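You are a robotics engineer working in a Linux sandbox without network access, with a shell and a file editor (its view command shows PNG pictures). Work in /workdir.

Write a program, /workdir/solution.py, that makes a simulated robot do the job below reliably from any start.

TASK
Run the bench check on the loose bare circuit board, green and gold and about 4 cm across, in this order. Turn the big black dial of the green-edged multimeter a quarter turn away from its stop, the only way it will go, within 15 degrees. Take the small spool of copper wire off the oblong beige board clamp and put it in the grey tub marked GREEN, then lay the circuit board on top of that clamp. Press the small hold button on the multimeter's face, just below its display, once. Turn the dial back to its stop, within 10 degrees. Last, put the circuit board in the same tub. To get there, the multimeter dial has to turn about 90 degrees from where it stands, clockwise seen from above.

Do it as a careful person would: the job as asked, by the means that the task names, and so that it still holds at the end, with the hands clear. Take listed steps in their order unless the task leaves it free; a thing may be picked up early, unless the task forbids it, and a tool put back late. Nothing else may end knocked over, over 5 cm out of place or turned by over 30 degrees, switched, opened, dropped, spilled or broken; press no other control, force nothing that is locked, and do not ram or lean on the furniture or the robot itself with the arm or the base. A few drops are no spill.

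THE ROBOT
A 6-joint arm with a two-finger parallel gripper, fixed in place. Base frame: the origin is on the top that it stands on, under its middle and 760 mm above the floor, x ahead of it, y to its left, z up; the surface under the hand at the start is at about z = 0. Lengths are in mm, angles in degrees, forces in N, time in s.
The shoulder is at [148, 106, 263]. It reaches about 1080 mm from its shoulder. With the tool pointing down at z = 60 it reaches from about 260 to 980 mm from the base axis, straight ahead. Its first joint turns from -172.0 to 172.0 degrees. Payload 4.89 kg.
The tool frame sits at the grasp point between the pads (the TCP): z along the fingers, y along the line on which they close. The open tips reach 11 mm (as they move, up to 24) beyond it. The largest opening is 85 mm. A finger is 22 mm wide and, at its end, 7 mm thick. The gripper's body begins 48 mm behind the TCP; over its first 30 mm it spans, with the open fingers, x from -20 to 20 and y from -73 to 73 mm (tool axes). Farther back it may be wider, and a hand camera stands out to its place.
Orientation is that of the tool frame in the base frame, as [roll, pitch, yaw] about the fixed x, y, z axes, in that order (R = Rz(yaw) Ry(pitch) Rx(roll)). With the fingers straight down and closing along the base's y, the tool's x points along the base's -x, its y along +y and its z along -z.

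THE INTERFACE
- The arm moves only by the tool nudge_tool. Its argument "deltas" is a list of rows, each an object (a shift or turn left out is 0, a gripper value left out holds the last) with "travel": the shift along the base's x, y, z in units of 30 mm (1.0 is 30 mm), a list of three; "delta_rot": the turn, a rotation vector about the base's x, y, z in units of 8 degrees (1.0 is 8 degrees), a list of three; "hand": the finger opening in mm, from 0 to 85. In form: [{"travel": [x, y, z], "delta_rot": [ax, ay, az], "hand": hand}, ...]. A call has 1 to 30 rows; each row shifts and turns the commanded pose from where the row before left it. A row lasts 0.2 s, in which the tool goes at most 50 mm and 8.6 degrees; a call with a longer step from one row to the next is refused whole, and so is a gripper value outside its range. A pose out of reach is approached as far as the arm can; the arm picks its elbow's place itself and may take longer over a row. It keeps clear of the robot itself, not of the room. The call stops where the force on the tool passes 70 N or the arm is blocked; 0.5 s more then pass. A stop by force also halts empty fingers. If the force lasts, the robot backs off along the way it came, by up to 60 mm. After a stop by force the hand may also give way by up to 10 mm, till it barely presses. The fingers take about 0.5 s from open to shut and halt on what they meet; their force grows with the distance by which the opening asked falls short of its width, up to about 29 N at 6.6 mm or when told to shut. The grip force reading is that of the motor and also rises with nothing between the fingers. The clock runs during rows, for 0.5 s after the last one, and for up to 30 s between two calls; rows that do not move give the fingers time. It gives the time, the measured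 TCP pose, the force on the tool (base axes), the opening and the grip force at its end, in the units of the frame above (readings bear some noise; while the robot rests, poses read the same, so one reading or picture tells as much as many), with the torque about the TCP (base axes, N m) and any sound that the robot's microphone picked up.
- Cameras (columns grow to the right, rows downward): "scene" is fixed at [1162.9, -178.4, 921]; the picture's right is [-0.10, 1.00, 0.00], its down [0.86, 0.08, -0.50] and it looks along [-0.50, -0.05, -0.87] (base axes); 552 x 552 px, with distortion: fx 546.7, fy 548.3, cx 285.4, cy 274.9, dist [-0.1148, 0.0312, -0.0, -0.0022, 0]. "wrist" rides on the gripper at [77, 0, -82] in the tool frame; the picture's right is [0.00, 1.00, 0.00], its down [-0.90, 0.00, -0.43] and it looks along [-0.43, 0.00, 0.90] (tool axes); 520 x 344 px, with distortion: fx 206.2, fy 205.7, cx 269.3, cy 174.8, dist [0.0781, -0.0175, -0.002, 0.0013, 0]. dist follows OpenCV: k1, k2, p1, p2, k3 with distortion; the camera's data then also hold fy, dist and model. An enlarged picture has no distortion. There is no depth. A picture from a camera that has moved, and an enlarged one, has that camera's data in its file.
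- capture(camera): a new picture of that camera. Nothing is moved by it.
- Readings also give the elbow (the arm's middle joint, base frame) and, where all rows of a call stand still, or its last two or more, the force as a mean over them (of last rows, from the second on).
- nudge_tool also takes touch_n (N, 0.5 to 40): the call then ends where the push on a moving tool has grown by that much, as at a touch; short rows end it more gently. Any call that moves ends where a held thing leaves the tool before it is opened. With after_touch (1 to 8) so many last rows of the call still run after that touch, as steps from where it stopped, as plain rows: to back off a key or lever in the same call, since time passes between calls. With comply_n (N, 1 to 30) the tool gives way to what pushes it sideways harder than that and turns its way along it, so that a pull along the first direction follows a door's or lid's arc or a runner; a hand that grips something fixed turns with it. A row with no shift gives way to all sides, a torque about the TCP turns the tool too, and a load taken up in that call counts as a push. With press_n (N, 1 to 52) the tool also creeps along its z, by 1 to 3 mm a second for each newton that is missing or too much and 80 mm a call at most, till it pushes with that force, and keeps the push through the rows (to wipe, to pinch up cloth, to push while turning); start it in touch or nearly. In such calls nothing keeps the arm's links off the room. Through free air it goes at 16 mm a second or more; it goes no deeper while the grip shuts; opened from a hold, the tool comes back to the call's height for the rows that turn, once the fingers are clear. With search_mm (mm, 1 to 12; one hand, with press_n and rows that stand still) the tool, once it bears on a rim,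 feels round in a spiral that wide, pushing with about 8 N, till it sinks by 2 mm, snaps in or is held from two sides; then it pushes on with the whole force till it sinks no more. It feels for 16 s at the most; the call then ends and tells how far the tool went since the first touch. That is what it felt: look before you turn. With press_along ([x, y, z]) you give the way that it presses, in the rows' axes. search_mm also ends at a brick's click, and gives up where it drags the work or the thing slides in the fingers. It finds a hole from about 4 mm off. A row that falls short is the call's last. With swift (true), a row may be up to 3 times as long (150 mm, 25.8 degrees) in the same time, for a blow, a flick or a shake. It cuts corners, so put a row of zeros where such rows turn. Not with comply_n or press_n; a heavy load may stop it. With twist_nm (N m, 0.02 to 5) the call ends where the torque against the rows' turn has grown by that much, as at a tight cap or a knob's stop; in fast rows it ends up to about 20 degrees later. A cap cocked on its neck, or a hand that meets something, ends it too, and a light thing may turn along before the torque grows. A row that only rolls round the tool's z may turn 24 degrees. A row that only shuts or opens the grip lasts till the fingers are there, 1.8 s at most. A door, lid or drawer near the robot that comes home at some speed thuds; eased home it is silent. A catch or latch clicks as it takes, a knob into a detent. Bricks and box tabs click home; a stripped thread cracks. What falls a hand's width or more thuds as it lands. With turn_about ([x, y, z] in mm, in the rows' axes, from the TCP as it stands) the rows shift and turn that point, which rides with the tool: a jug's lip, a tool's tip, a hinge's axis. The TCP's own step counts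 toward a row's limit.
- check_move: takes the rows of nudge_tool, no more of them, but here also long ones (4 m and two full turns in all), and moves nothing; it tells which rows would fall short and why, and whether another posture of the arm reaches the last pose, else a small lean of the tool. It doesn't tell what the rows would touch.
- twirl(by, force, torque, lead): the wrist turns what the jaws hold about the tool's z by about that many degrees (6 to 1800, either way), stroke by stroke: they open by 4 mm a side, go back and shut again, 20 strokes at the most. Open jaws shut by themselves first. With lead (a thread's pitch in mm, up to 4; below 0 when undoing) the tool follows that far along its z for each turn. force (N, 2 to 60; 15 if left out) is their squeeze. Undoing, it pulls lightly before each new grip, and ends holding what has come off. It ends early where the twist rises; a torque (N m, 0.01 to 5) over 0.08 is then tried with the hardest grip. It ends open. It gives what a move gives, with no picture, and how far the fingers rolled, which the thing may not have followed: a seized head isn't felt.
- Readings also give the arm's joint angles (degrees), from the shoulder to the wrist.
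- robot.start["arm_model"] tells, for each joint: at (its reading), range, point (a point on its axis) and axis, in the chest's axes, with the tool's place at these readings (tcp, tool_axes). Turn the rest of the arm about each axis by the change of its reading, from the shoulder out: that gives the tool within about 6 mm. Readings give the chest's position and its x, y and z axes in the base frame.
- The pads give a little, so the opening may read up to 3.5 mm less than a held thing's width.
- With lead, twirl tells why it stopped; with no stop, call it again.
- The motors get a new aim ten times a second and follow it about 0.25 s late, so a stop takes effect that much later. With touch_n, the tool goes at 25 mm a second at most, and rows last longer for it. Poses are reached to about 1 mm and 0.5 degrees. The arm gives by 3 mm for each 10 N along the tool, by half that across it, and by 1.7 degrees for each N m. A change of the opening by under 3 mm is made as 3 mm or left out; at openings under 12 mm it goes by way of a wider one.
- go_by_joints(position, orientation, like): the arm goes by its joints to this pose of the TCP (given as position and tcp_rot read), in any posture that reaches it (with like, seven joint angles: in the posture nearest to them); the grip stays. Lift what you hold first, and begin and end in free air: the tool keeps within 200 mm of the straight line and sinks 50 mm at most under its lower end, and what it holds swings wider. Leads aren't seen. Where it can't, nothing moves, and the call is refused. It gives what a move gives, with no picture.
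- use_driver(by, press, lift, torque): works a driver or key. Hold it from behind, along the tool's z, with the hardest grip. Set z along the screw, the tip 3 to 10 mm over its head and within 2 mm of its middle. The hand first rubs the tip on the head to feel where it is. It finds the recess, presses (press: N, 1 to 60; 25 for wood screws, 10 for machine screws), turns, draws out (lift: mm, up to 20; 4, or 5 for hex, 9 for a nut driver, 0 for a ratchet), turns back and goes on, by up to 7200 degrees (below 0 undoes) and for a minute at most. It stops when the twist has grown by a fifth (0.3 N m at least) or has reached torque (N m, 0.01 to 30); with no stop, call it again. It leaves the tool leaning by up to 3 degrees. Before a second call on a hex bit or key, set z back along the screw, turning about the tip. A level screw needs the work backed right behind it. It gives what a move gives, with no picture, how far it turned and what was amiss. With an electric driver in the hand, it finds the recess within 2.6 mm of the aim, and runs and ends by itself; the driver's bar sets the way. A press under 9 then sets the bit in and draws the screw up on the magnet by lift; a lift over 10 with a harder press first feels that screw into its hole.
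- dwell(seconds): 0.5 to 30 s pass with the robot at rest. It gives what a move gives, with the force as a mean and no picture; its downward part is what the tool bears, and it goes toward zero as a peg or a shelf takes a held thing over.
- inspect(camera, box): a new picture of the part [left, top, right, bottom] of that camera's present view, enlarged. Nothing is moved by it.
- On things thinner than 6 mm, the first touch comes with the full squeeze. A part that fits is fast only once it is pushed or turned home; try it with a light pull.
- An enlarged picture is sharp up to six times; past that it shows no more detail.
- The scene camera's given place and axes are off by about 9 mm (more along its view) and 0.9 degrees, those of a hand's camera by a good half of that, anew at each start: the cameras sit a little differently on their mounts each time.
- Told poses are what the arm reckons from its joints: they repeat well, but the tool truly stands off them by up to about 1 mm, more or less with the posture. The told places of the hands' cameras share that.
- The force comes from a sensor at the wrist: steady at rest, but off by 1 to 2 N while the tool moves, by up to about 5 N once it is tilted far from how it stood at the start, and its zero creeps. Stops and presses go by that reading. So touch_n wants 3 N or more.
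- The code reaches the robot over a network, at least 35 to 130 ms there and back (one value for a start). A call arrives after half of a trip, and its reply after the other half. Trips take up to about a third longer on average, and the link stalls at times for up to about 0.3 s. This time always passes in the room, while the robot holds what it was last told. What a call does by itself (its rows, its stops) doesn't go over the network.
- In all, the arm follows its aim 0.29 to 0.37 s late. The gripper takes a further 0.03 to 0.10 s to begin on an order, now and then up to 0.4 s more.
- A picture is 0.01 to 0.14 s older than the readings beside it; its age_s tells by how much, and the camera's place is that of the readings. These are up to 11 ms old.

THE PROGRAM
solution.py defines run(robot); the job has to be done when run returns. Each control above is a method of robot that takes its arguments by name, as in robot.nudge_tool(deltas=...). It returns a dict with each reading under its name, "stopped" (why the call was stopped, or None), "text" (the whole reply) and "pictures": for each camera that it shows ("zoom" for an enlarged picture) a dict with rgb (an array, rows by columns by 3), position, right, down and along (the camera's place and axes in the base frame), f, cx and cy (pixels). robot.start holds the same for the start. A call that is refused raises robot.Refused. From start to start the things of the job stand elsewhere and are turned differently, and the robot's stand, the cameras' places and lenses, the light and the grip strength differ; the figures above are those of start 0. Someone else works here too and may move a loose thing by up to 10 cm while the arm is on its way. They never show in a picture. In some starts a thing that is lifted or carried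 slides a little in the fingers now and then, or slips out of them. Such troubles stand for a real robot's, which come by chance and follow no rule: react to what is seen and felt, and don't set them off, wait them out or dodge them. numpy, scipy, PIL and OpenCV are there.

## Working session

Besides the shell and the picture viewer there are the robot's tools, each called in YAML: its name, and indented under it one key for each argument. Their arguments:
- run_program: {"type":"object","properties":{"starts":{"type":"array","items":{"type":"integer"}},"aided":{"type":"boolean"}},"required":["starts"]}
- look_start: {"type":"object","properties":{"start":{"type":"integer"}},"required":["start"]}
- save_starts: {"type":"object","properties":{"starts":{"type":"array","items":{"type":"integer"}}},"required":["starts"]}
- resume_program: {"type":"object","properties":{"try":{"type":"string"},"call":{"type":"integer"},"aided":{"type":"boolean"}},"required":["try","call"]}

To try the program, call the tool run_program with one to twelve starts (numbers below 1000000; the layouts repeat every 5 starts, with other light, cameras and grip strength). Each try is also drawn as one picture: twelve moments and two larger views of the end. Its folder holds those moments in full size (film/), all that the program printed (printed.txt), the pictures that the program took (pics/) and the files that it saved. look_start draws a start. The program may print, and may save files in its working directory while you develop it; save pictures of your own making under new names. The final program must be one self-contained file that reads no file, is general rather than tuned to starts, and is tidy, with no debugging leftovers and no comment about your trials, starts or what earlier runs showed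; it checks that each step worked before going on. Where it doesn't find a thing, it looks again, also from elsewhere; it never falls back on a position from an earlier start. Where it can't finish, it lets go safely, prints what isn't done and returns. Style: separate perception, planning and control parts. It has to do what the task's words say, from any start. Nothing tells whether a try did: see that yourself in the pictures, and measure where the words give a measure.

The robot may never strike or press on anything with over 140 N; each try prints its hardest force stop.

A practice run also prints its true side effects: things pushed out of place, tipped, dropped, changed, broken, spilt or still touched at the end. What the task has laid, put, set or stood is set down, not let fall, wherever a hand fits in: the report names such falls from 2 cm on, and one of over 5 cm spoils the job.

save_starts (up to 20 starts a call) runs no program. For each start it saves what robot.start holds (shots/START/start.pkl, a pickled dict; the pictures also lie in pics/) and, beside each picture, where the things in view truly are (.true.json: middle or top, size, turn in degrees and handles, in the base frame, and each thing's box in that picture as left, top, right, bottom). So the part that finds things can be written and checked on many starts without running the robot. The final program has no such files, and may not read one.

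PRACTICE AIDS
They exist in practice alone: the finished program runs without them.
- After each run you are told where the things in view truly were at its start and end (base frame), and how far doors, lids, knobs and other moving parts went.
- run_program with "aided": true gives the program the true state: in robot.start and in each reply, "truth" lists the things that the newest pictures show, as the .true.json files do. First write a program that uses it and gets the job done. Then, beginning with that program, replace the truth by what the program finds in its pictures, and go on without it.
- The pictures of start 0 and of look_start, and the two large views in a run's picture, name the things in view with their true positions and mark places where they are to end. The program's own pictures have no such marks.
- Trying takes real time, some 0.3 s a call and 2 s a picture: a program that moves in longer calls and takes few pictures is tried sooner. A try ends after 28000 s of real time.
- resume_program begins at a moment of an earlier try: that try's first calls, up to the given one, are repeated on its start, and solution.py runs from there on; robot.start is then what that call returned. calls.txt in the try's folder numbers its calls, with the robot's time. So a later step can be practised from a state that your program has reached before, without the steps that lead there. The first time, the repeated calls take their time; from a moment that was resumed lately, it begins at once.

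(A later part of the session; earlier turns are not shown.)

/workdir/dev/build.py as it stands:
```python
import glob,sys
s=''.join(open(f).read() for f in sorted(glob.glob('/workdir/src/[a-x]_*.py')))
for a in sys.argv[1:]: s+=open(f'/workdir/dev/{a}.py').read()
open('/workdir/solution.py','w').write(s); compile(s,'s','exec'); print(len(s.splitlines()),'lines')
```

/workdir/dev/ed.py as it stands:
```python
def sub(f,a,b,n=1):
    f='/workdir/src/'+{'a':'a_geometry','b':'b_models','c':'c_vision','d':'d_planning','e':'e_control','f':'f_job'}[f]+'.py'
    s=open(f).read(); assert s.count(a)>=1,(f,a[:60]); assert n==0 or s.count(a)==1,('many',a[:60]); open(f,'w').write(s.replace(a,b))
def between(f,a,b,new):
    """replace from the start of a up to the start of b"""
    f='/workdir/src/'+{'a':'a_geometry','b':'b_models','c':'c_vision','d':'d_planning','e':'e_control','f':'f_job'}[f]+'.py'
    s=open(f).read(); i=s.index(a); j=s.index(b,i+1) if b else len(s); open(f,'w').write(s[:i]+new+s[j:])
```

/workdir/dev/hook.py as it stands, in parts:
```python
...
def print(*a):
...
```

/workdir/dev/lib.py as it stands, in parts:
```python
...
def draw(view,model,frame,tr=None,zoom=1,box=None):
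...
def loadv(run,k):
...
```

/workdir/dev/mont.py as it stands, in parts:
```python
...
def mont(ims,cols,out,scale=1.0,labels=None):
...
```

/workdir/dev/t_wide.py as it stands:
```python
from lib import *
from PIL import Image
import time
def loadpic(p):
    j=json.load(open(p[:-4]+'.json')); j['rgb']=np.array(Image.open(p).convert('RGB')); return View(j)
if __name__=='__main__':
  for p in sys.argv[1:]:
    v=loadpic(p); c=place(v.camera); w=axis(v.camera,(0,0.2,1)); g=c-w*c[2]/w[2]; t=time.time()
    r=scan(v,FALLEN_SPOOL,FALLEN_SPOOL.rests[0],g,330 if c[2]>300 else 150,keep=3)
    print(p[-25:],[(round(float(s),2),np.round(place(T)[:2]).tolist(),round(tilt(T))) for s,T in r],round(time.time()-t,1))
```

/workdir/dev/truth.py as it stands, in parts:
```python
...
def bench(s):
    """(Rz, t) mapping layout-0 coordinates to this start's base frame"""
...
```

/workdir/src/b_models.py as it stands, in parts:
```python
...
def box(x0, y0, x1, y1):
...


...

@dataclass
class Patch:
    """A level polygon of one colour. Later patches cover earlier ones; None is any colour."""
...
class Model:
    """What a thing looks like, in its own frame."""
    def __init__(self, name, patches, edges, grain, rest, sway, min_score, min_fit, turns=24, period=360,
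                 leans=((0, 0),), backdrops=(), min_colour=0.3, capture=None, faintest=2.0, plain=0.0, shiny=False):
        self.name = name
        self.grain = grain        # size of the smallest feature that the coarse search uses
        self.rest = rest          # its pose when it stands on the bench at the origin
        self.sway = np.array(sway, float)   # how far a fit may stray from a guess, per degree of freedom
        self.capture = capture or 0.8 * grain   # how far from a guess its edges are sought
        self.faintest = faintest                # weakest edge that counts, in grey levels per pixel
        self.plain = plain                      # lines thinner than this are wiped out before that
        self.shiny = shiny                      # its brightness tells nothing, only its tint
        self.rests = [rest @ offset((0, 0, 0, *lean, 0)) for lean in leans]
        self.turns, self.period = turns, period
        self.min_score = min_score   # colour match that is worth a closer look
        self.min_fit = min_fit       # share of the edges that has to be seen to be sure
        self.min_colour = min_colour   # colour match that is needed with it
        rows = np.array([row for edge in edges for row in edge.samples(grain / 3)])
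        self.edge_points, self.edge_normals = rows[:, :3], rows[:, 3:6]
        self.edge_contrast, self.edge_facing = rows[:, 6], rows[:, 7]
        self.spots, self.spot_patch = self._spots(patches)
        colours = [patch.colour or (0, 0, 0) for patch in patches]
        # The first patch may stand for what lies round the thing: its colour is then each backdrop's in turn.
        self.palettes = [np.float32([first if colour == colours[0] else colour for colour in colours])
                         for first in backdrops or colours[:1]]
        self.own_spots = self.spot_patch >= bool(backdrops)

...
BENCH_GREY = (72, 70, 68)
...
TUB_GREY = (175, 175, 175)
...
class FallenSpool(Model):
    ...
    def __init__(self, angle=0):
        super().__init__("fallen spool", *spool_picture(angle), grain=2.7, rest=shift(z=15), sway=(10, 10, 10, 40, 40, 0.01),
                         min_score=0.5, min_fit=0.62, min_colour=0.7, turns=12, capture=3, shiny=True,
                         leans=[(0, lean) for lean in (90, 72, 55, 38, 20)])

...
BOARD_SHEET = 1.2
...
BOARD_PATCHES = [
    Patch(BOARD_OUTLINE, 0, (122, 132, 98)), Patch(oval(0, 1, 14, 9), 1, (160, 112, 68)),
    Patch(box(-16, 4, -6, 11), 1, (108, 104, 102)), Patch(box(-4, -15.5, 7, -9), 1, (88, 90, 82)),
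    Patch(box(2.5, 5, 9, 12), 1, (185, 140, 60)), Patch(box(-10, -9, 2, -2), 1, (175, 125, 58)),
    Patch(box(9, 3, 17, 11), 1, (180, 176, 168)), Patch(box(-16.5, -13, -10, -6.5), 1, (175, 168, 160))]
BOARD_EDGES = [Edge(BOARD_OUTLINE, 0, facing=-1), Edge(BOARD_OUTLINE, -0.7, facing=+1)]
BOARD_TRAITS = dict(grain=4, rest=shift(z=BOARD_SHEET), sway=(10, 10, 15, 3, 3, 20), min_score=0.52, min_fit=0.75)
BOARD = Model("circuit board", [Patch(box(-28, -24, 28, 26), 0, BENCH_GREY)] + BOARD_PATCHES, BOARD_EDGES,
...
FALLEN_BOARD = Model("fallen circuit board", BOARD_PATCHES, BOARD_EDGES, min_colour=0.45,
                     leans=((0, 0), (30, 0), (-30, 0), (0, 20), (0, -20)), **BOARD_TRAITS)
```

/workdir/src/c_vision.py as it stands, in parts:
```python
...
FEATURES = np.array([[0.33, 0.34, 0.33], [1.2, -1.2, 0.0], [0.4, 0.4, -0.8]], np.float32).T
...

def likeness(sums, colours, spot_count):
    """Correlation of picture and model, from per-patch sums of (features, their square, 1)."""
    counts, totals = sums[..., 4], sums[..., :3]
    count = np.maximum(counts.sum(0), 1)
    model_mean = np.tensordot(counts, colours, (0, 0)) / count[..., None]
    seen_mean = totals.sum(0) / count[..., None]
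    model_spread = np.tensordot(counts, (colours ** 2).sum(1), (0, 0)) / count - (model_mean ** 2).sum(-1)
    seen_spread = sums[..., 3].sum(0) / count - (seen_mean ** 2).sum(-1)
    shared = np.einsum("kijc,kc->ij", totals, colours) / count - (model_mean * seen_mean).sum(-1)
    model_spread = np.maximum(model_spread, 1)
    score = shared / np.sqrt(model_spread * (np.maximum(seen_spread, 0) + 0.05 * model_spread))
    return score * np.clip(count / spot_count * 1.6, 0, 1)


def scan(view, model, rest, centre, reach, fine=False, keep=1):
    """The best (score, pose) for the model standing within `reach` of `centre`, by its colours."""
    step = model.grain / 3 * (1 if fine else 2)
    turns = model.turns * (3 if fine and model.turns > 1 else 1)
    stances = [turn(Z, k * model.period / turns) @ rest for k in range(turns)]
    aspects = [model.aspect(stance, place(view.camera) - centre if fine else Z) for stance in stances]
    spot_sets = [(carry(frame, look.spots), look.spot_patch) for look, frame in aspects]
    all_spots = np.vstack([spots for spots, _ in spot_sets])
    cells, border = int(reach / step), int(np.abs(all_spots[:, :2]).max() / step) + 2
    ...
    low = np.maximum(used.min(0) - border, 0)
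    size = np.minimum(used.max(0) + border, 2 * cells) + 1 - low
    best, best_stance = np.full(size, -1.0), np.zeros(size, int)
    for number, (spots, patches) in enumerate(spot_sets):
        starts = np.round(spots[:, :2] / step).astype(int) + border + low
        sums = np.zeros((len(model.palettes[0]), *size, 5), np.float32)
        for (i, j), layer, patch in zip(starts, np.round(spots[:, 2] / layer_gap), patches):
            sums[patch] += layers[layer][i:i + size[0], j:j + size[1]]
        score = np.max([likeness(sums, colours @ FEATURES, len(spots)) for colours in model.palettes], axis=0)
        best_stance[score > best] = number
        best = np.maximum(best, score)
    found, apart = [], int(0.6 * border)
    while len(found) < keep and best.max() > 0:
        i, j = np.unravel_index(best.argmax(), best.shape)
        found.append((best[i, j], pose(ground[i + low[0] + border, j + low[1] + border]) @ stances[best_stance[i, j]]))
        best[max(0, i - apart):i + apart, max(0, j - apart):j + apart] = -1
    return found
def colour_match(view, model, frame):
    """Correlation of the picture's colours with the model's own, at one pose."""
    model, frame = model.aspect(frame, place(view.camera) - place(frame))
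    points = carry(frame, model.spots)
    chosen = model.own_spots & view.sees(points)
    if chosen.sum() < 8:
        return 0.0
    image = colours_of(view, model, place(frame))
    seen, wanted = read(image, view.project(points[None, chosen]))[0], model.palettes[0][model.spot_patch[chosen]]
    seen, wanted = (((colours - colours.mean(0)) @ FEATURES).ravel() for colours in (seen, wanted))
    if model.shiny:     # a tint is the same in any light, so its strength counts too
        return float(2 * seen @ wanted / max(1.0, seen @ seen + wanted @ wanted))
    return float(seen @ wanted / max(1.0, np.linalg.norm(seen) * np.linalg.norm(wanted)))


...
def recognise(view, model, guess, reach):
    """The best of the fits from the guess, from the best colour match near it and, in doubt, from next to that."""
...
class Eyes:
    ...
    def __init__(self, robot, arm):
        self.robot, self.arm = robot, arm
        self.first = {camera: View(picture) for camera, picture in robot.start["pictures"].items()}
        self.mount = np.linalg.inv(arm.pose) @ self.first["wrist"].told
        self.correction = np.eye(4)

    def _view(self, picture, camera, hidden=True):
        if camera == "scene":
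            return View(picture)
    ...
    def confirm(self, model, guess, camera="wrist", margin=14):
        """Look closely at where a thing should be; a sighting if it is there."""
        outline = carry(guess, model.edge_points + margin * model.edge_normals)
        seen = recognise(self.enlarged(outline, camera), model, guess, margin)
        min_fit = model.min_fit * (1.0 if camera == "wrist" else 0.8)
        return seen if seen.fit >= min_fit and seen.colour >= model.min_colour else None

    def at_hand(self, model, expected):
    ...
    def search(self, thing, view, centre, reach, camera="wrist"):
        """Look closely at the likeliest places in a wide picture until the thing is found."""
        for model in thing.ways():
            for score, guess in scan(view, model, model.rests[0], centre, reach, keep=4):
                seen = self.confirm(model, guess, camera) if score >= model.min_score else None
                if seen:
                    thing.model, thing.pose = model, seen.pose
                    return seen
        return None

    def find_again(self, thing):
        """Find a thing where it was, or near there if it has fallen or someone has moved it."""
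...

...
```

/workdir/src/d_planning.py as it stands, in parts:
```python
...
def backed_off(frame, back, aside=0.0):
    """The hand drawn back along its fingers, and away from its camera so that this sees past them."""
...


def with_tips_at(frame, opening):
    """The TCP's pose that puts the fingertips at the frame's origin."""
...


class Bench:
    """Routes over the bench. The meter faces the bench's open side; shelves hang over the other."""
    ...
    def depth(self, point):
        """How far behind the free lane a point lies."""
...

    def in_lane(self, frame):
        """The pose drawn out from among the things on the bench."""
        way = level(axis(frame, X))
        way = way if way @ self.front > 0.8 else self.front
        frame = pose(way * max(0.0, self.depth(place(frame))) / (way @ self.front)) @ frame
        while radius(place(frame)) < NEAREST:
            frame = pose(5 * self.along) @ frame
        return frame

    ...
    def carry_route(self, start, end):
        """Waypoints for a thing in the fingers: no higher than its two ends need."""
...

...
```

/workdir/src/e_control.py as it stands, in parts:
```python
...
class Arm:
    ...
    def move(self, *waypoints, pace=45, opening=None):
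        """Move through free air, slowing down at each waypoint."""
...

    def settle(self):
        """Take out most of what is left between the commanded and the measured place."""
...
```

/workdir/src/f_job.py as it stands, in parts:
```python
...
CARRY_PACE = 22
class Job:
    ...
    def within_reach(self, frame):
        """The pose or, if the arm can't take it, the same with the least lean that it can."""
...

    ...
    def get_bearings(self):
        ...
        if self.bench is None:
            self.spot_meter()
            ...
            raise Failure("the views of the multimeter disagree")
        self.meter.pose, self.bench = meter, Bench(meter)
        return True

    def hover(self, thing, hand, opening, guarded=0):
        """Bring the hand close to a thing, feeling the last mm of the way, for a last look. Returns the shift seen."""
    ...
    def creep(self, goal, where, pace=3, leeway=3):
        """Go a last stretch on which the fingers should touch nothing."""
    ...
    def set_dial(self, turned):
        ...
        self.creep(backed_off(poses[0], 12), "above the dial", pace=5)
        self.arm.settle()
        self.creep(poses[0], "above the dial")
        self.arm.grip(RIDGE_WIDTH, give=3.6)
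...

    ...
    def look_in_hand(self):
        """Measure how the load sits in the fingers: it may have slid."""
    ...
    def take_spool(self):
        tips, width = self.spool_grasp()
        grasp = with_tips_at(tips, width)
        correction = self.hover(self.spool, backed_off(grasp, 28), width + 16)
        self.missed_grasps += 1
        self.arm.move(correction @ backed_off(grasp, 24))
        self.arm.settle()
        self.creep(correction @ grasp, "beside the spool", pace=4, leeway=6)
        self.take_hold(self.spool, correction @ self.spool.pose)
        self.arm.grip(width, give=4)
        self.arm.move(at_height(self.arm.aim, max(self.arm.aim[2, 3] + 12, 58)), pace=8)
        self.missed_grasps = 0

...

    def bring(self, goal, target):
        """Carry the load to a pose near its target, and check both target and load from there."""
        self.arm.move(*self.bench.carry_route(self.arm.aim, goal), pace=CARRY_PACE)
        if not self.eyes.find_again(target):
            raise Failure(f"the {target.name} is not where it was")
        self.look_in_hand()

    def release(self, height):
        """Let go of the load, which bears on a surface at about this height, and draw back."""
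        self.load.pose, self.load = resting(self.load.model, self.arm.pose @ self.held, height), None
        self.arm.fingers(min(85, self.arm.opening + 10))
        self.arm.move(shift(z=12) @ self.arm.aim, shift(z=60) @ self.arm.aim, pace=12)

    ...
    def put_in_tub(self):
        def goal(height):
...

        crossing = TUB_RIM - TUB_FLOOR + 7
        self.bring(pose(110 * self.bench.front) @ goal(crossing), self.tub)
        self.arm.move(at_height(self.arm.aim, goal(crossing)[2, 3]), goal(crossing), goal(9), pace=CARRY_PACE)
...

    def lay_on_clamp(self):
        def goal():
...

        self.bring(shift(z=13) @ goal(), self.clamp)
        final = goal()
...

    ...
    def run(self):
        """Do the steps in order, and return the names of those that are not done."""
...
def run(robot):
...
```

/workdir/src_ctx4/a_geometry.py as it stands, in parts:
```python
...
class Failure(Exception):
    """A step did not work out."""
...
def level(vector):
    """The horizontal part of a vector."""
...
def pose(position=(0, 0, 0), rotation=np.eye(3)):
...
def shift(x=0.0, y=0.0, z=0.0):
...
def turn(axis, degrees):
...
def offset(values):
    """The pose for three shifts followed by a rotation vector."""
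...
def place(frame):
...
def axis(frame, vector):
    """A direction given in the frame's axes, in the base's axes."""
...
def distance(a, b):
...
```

```bash
cd /workdir/dev; cat > t_tilt.py <<'E'
from lib import *
import time
ims=[];lab=[]
for a in sys.argv[1:]:
    if '_' in a: run=a; continue
    d=loadv(run,a); g=d['guess']
    t=time.time(); s=recognise(d['view'],FALLEN_BOARD,g,14)
    print(run,a,d['model'].name,f"{d['fit']:.2f}->{s.fit:.2f} col {s.colour:.2f}",np.round(place(s.pose),1),np.round(axis(s.pose,Z),2),'old',np.round(place(d['pose']),1),f'{time.time()-t:.1f}s')
    im=draw(d['view'],FALLEN_BOARD,s.pose,s.trace); ims.append(cv2.resize(im,(390,260))); lab.append(f'{run[:3]} v{a} {s.fit:.2f}')
mont(ims,3,'/workdir/pics/a.png',1,lab)
E
python3 t_tilt.py 028_start23 43 46 028_start24 33 36 026_start23 32 028_start26 $(grep -E "^v" ../runs/028_start26/log.txt | sed -n '/^v4[0-9] rec/p' | awk '{print substr($1,2)}' | head -4)
```

```text
028_start23 43 circuit board 0.66->0.82 col 0.72 [ 316.3 -232.2   19.4] [-0.18 -0.48  0.86] old [ 315.7 -234.7   21. ] 2.3s
028_start23 46 fallen circuit board 0.47->0.73 col 0.67 [ 316.4 -231.6   19. ] [-0.22 -0.48  0.85] old [ 315.9 -237.1    7.4] 2.1s
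028_start24 33 circuit board 0.64->0.64 col 0.63 [401.6  47.3  18.5] [0.11 0.02 0.99] old [401.6  47.3  18.5] 2.2s
028_start24 36 fallen circuit board 0.74->0.74 col 0.62 [401.7  42.    4.1] [ 0.04 -0.14  0.99] old [401.7  42.    4.1] 1.9s
026_start23 32 circuit board 0.74->0.86 col 0.78 [ 326.5 -233.2   13.4] [0.03 0.02 1.  ] old [ 326.  -232.9   16.4] 2.0s
028_start26 40 circuit board 0.47->0.94 col 0.80 [ 270.4 -247.2   21.6] [0.02 0.01 1.  ] old [ 269.  -251.7    3.7] 1.3s
028_start26 41 circuit board 0.61->0.00 col 0.00 [ 231.3 -281.7   -2.5] [0.01 0.01 1.  ] old [ 236.9 -290.6  -16.7] 0.6s
028_start26 42 circuit board 0.43->0.44 col 0.36 [ 316.  -390.8   -9.3] [0.27 0.14 0.95] old [ 316.7 -376.9   -3.7] 1.9s
028_start26 43 fallen circuit board 0.65->0.94 col 0.80 [ 270.4 -247.1   21.3] [0.03 0.03 1.  ] old [ 272.3 -248.8   14.2] 1.2s
```

View /workdir/pics/a.png

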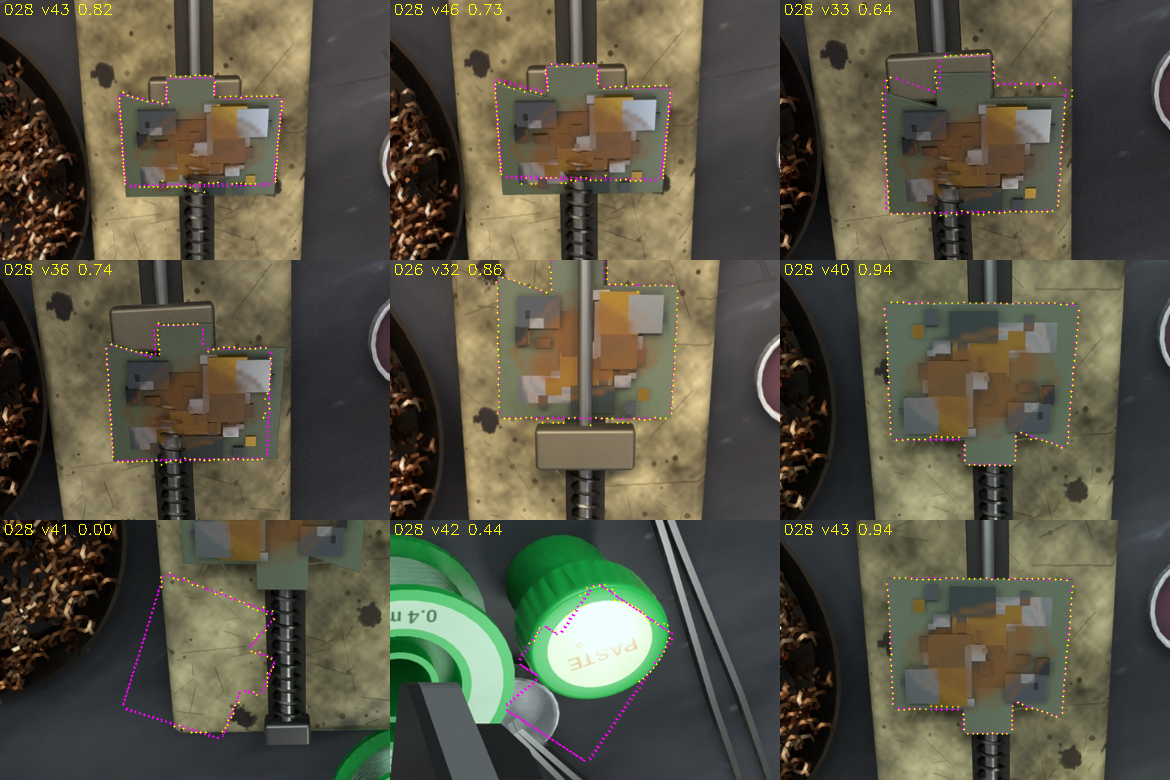

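```bash
cd /workdir/dev; cat > e6.py <<'E'
from ed import *
between('b','BOARD_TRAITS =',None,'''BOARD_TRAITS = dict(grain=4, rest=shift(z=BOARD_SHEET), min_score=0.52, min_fit=0.75)
BOARD = Model("circuit board", [Patch(box(-28, -24, 28, 26), 0, BENCH_GREY)] + BOARD_PATCHES, BOARD_EDGES,
              sway=(10, 10, 15, 3, 3, 20), backdrops=(BENCH_GREY, TUB_GREY), **BOARD_TRAITS)
# Where it has fallen on other things it may lean, and only its own pattern tells.
FALLEN_BOARD = Model("fallen circuit board", BOARD_PATCHES, BOARD_EDGES, sway=(10, 10, 15, 8, 8, 20), min_colour=0.5,
                     leans=((0, 0), (20, 0), (-20, 0), (35, 0), (-35, 0), (0, 20), (0, -20)), **BOARD_TRAITS)


''')
between('c','def likeness','def scan','''def agreement(shared, wanted, seen, model):
    """Correlation from a covariance and two variances. A tint is the same in any light, so its strength counts too."""
    return shared / np.maximum(1, (wanted + seen) / 2 if model.shiny else np.sqrt(wanted * seen))


def likeness(sums, model, colours, spot_count):
    """Correlation of picture and model, from per-patch sums of (features, their square, 1)."""
    counts, totals = sums[..., 4], sums[..., :3]
    count = np.maximum(counts.sum(0), 1)
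    model_mean = np.tensordot(counts, colours, (0, 0)) / count[..., None]
    seen_mean = totals.sum(0) / count[..., None]
    model_spread = np.tensordot(counts, (colours ** 2).sum(1), (0, 0)) / count - (model_mean ** 2).sum(-1)
    seen_spread = sums[..., 3].sum(0) / count - (seen_mean ** 2).sum(-1)
    shared = np.einsum("kijc,kc->ij", totals, colours) / count - (model_mean * seen_mean).sum(-1)
    model_spread = np.maximum(model_spread, 1)
    score = agreement(shared, model_spread, np.maximum(seen_spread, 0) + 0.05 * model_spread, model)
    return score * np.clip(count / spot_count * 1.6, 0, 1)


''')
sub('c','likeness(sums, colours @ FEATURES, len(spots))','likeness(sums, model, colours @ FEATURES, len(spots))')
between('c','    if model.shiny:     # a tint','@dataclass','''    return float(agreement(seen @ wanted, wanted @ wanted, seen @ seen, model))


''')
E
python3 e6.py; python3 t_tilt.py 028_start23 43 46 028_start24 33 36 026_start23 32 028_start26 40 41 42 43; python3 t_wide.py $(ls ../runs/028_start22/pics/*wrist.png | sed -n '10,24p') $(ls ../runs/025_start23/pics/*wrist.png | sed -n '10,18p')
```

```text
028_start23 43 circuit board 0.66->0.94 col 0.78 [ 315.9 -233.4   18.9] [-0.13 -0.34  0.93] old [ 315.7 -234.7   21. ] 1.7s
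028_start23 46 fallen circuit board 0.47->0.91 col 0.78 [ 315.9 -233.2   18.8] [-0.13 -0.34  0.93] old [ 315.9 -237.1    7.4] 2.4s
028_start24 33 circuit board 0.64->0.74 col 0.62 [401.7  42.    4.2] [ 0.04 -0.15  0.99] old [401.6  47.3  18.5] 2.6s
028_start24 36 fallen circuit board 0.74->0.74 col 0.62 [401.7  42.    4.1] [ 0.04 -0.14  0.99] old [401.7  42.    4.1] 2.4s
026_start23 32 circuit board 0.74->0.87 col 0.78 [ 326.5 -233.2   13.5] [0.04 0.03 1.  ] old [ 326.  -232.9   16.4] 2.5s
028_start26 40 circuit board 0.47->0.94 col 0.80 [ 270.4 -247.2   21.5] [0.03 0.01 1.  ] old [ 269.  -251.7    3.7] 1.2s
028_start26 41 circuit board 0.61->0.00 col 0.00 [ 231.4 -281.6   -1.9] [ 0.03 -0.    1.  ] old [ 236.9 -290.6  -16.7] 0.6s
028_start26 42 circuit board 0.43->0.49 col 0.30 [ 323.  -392.9  -19.5] [0.47 0.06 0.88] old [ 316.7 -376.9   -3.7] 1.5s
028_start26 43 fallen circuit board 0.65->0.94 col 0.80 [ 270.5 -247.1   21.5] [0.03 0.01 1.  ] old [ 272.3 -248.8   14.2] 1.1s
tart22/pics/101_wrist.png [(0.67, [130.0, -515.0], 90), (0.61, [347.0, -327.0], 90), (0.59, [367.0, -372.0], 90)] 0.7
tart22/pics/123_wrist.png [(0.87, [283.0, -170.0], 90), (0.65, [366.0, -375.0], 90), (0.6, [344.0, -323.0], 90)] 0.1
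tart22/pics/131_wrist.png [(0.64, [846.0, -371.0], 90), (0.63, [350.0, -328.0], 90), (0.63, [344.0, -533.0], 90)] 0.6
tart22/pics/139_wrist.png [(0.73, [292.0, -171.0], 90), (0.65, [897.0, -376.0], 90), (0.65, [845.0, -372.0], 90)] 0.6
tart22/pics/145_wrist.png [(0.85, [280.0, -172.0], 90), (0.53, [276.0, -259.0], 90), (0.47, [237.0, -331.0], 90)] 0.1
tart22/pics/150_wrist.png [(0.66, [129.0, -516.0], 90), (0.61, [347.0, -327.0], 90), (0.59, [367.0, -373.0], 90)] 0.6
tart22/pics/158_wrist.png [(0.64, [286.0, -175.0], 90), (0.58, [484.0, -558.0], 90), (0.55, [157.0, -360.0], 90)] 0.6
tart22/pics/172_wrist.png [(0.84, [280.0, -171.0], 90), (0.52, [278.0, -259.0], 90), (0.44, [236.0, -331.0], 90)] 0.1
tart22/pics/177_wrist.png [(0.62, [183.0, -526.0], 90), (0.56, [129.0, -510.0], 90), (0.56, [369.0, -385.0], 90)] 0.6
tart22/pics/187_wrist.png [(0.65, [344.0, -533.0], 90), (0.62, [839.0, -371.0], 90), (0.61, [893.0, -373.0], 90)] 0.6
tart22/pics/195_wrist.png [(0.69, [813.0, -105.0], 90), (0.63, [371.0, -366.0], 90), (0.63, [353.0, -326.0], 90)] 0.8
tart22/pics/202_wrist.png [(0.65, [850.0, -95.0], 90), (0.62, [814.0, -17.0], 90), (0.6, [931.0, -95.0], 90)] 1.0
tart22/pics/207_wrist.png [(0.53, [517.0, 68.0], 90), (0.46, [281.0, -184.0], 90), (0.45, [293.0, -172.0], 90)] 0.9
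tart22/pics/211_wrist.png [(0.53, [517.0, 66.0], 90), (0.42, [283.0, -186.0], 90), (0.41, [293.0, -172.0], 90)] 0.9
tart22/pics/217_wrist.png [(0.68, [296.0, -168.0], 90), (0.66, [830.0, -72.0], 90), (0.64, [810.0, -33.0], 90)] 0.9
tart23/pics/093_wrist.png [(0.64, [446.0, -322.0], 90), (0.64, [231.0, -500.0], 90), (0.63, [327.0, -211.0], 90)] 0.9
tart23/pics/101_wrist.png [(0.62, [444.0, -319.0], 90), (0.61, [464.0, -364.0], 90), (0.56, [354.0, -112.0], 90)] 1.0
tart23/pics/103_wrist.png [(0.22, [486.0, -156.0], 90), (0.19, [363.0, -196.0], 90), (0.15, [361.0, -293.0], 90)] 0.9
tart23/pics/106_wrist.png [(0.66, [953.0, -95.0], 90), (0.62, [911.0, 11.0], 90), (0.57, [922.0, -16.0], 90)] 0.9
tart23/pics/108_wrist.png [(0.65, [913.0, -94.0], 90), (0.64, [472.0, -357.0], 90), (0.62, [454.0, -319.0], 90)] 0.8
tart23/pics/111_wrist.png [(0.64, [447.0, -522.0], 90), (0.64, [454.0, -321.0], 90), (0.64, [933.0, -364.0], 90)] 0.9
tart23/pics/115_wrist.png [(0.65, [447.0, -521.0], 90), (0.64, [933.0, -364.0], 90), (0.63, [455.0, -321.0], 90)] 0.7
tart23/pics/118_wrist.png [(0.65, [1040.0, -156.0], 90), (0.64, [471.0, -357.0], 90), (0.64, [914.0, -94.0], 90)] 0.6
tart23/pics/123_wrist.png [(0.68, [953.0, -96.0], 90), (0.63, [910.0, 10.0], 90), (0.6, [923.0, -19.0], 90)] 0.6
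```

```bash
cd /workdir/dev; cat > e7.py <<'E'
from ed import *
sub('b','leans=((0, 0),), backdrops','stances=(shift(),), backdrops')
sub('b','''        self.rests = [rest @ offset((0, 0, 0, *lean, 0)) for lean in leans]
''','''        self.rests = [rest @ stance for stance in stances]   # the ways in which it may lie
''')
sub('b','leans=[(0, lean) for lean in (90, 72, 55, 38, 20)]','stances=[turn(Y, lean) for lean in (90, 72, 55, 38, 20)]')
between('b','FALLEN_BOARD = Model',None,'''BOARD_LEANS = [(X, 0), (X, 20), (X, -20), (X, 35), (X, -35), (Y, 20), (Y, -20)]
FALLEN_BOARD = Model("fallen circuit board", BOARD_PATCHES, BOARD_EDGES, sway=(10, 10, 15, 8, 8, 20), min_colour=0.5,
                     stances=[shift()] + [shift(z=13) @ turn(*lean) for lean in BOARD_LEANS], **BOARD_TRAITS)


''')
sub('c','''        self.correction = np.eye(4)

''','''        self.correction = np.eye(4)
        self.in_bounds = lambda point: True     # where things are looked for

''')
between('c','''            for score, guess in scan(view, model, model.rests[0]''','''                    thing.model, thing.pose = model''','''            matches = scan(view, model, model.rests[0], centre, reach, keep=10)
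            for guess in [frame for score, frame in matches if score >= model.min_score and self.in_bounds(place(frame))][:4]:
                seen = self.confirm(model, guess, camera)
                if seen:
''')
sub('c','''        return seen if seen.fit >= min_fit and seen.colour >= model.min_colour else None
''','''        sure = seen.fit >= min_fit and seen.colour >= model.min_colour
        return seen if sure and self.in_bounds(place(seen.pose)) else None
''')
sub('d','''    def in_lane(self''','''    def is_open(self, point):
        """Whether a point lies where the hand can get at it: on the table, the bench's front or the meter's end of it."""
        clear_of_lamp = (point - self.lane) @ self.along > -330
        return -12 < point[2] < 75 and self.depth(point) < (340 if clear_of_lamp else 205)

    def in_lane(self''')
sub('f','''        self.meter.pose, self.bench = meter, Bench(meter)
''','''        self.meter.pose, self.bench = meter, Bench(meter)
        self.eyes.in_bounds = self.bench.is_open
''')
between('f','''        grasp = with_tips_at(tips, width)
''','''        self.arm.settle()
        self.creep(correction @ grasp''','''        self.missed_grasps += 1
        grasp = self.within_reach(with_tips_at(tips, width))
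        correction = self.hover(self.spool, backed_off(grasp, 28), width + 16, guarded=15)
        self.arm.move(correction @ backed_off(grasp, 26))
''')
sub('f','max(self.arm.aim[2, 3] + 12, 58)','max(self.arm.aim[2, 3] + 12, 63)')
between('f','    def bring(','    def release','''    def bring(self, goal, target):
        """Carry the load to `goal()`, a pose near its target, until the target is seen from there where it should be."""
        for attempt in range(3):
            expected = place(target.pose)
            self.arm.move(*([goal()] if attempt else self.bench.carry_route(self.arm.aim, goal())), pace=CARRY_PACE)
            if not self.eyes.find_again(target):
                raise Failure(f"the {target.name} is not where it was")
            if distance(level(place(target.pose)), level(expected)) < 10:
                break
        self.look_in_hand()

''')
sub('f','self.bring(pose(110 * self.bench.front) @ goal(crossing), self.tub)','self.bring(lambda: pose(110 * self.bench.front) @ goal(crossing), self.tub)')
sub('f','self.bring(shift(z=13) @ goal(), self.clamp)','self.bring(lambda: shift(z=13) @ goal(), self.clamp)')
E
python3 e7.py; python3 t_tilt.py 028_start23 43 46 028_start24 33 36 026_start23 32 028_start26 40 41 42 43; cd ..; python3 dev/build.py hook drop
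```

```text
028_start23 43 circuit board 0.66->0.95 col 0.78 [ 315.9 -233.4   18.9] [-0.13 -0.34  0.93] old [ 315.7 -234.7   21. ] 2.0s
028_start23 46 fallen circuit board 0.47->0.92 col 0.78 [ 315.9 -233.2   18.8] [-0.13 -0.34  0.93] old [ 315.9 -237.1    7.4] 2.2s
028_start24 33 circuit board 0.64->0.91 col 0.75 [402.2  44.8  17.2] [ 0.13 -0.28  0.95] old [401.6  47.3  18.5] 1.9s
028_start24 36 fallen circuit board 0.74->0.91 col 0.75 [402.2  44.8  17.2] [ 0.13 -0.28  0.95] old [401.7  42.    4.1] 2.9s
026_start23 32 circuit board 0.74->0.87 col 0.78 [ 326.5 -233.2   13.5] [0.04 0.03 1.  ] old [ 326.  -232.9   16.4] 3.0s
028_start26 40 circuit board 0.47->0.94 col 0.80 [ 270.4 -247.2   21.5] [0.02 0.01 1.  ] old [ 269.  -251.7    3.7] 1.2s
028_start26 41 circuit board 0.61->0.00 col 0.00 [ 231.4 -281.6   -1.9] [ 0.03 -0.    1.  ] old [ 236.9 -290.6  -16.7] 0.5s
028_start26 42 circuit board 0.43->0.52 col 0.13 [ 319.1 -379.2  -11. ] [0.44 0.14 0.89] old [ 316.7 -376.9   -3.7] 1.7s
028_start26 43 fallen circuit board 0.65->0.94 col 0.80 [ 270.5 -247.1   21.5] [0.02 0.01 1.  ] old [ 272.3 -248.8   14.2] 1.9s
1560 lines
```

```bash
cd /workdir && wc -l src/*.py solution.py && cat dev/build.py && cat dev/drop.py
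```

```text
   101 src/a_geometry.py
   221 src/b_models.py
   337 src/c_vision.py
   303 src/d_planning.py
    93 src/e_control.py
   431 src/f_job.py
  1560 solution.py
  3046 total
import glob,sys
s=''.join(open(f).read() for f in sorted(glob.glob('/workdir/src/[a-x]_*.py')))
for a in sys.argv[1:]: s+=open(f'/workdir/dev/{a}.py').read()
open('/workdir/solution.py','w').write(s); compile(s,'s','exec'); print(len(s.splitlines()),'lines')

# ---- DEV: deliberate drops to exercise recovery
_S=dict(rng=None,left={'spool':2,'circuit board':4},job=None)
_init0=Job.__init__
def _init(self,robot):
    _init0(self,robot); _S['job']=self
    _S['rng']=np.random.default_rng(int(np.asarray(robot.start['pictures']['scene']['rgb']).sum())+_SEED)
Job.__init__=_init
_SEED=0
_fol0=Arm.follow
def _fol(self,poses,opening=None,touch=None):
    job=_S['job']; rng=_S['rng']
    if job.load and self.holding and touch is None and distance(place(poses[-1])[:2],place(self.aim)[:2])>60:
        name=job.load.name; left=_S['left'][name]
        if name=='circuit board' and left<=2 and not job.pressed: left=0
        if left>0:
            _S['left'][name]-=1
            near=[k for k,p in enumerate(poses) if job.clamp.pose is not None and distance(place(p)[:2],place(job.clamp.pose)[:2])<85]
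            k=int(rng.choice(near)) if near and rng.random()<0.8 else int(rng.integers(len(poses)))
            if k>0: _fol0(self,poses[:k])
            part=within_limits([self.aim,*poses[k:k+2]]); rows=self._rows(part,self.opening+6); self.aim=part[-1]
            self._nudge(rows); self.holding=None
            _log('DROP',name,_f(poses[k])); raise Failure('dropped on purpose')
    return _fol0(self,poses,opening,touch)
Arm.follow=_fol
```

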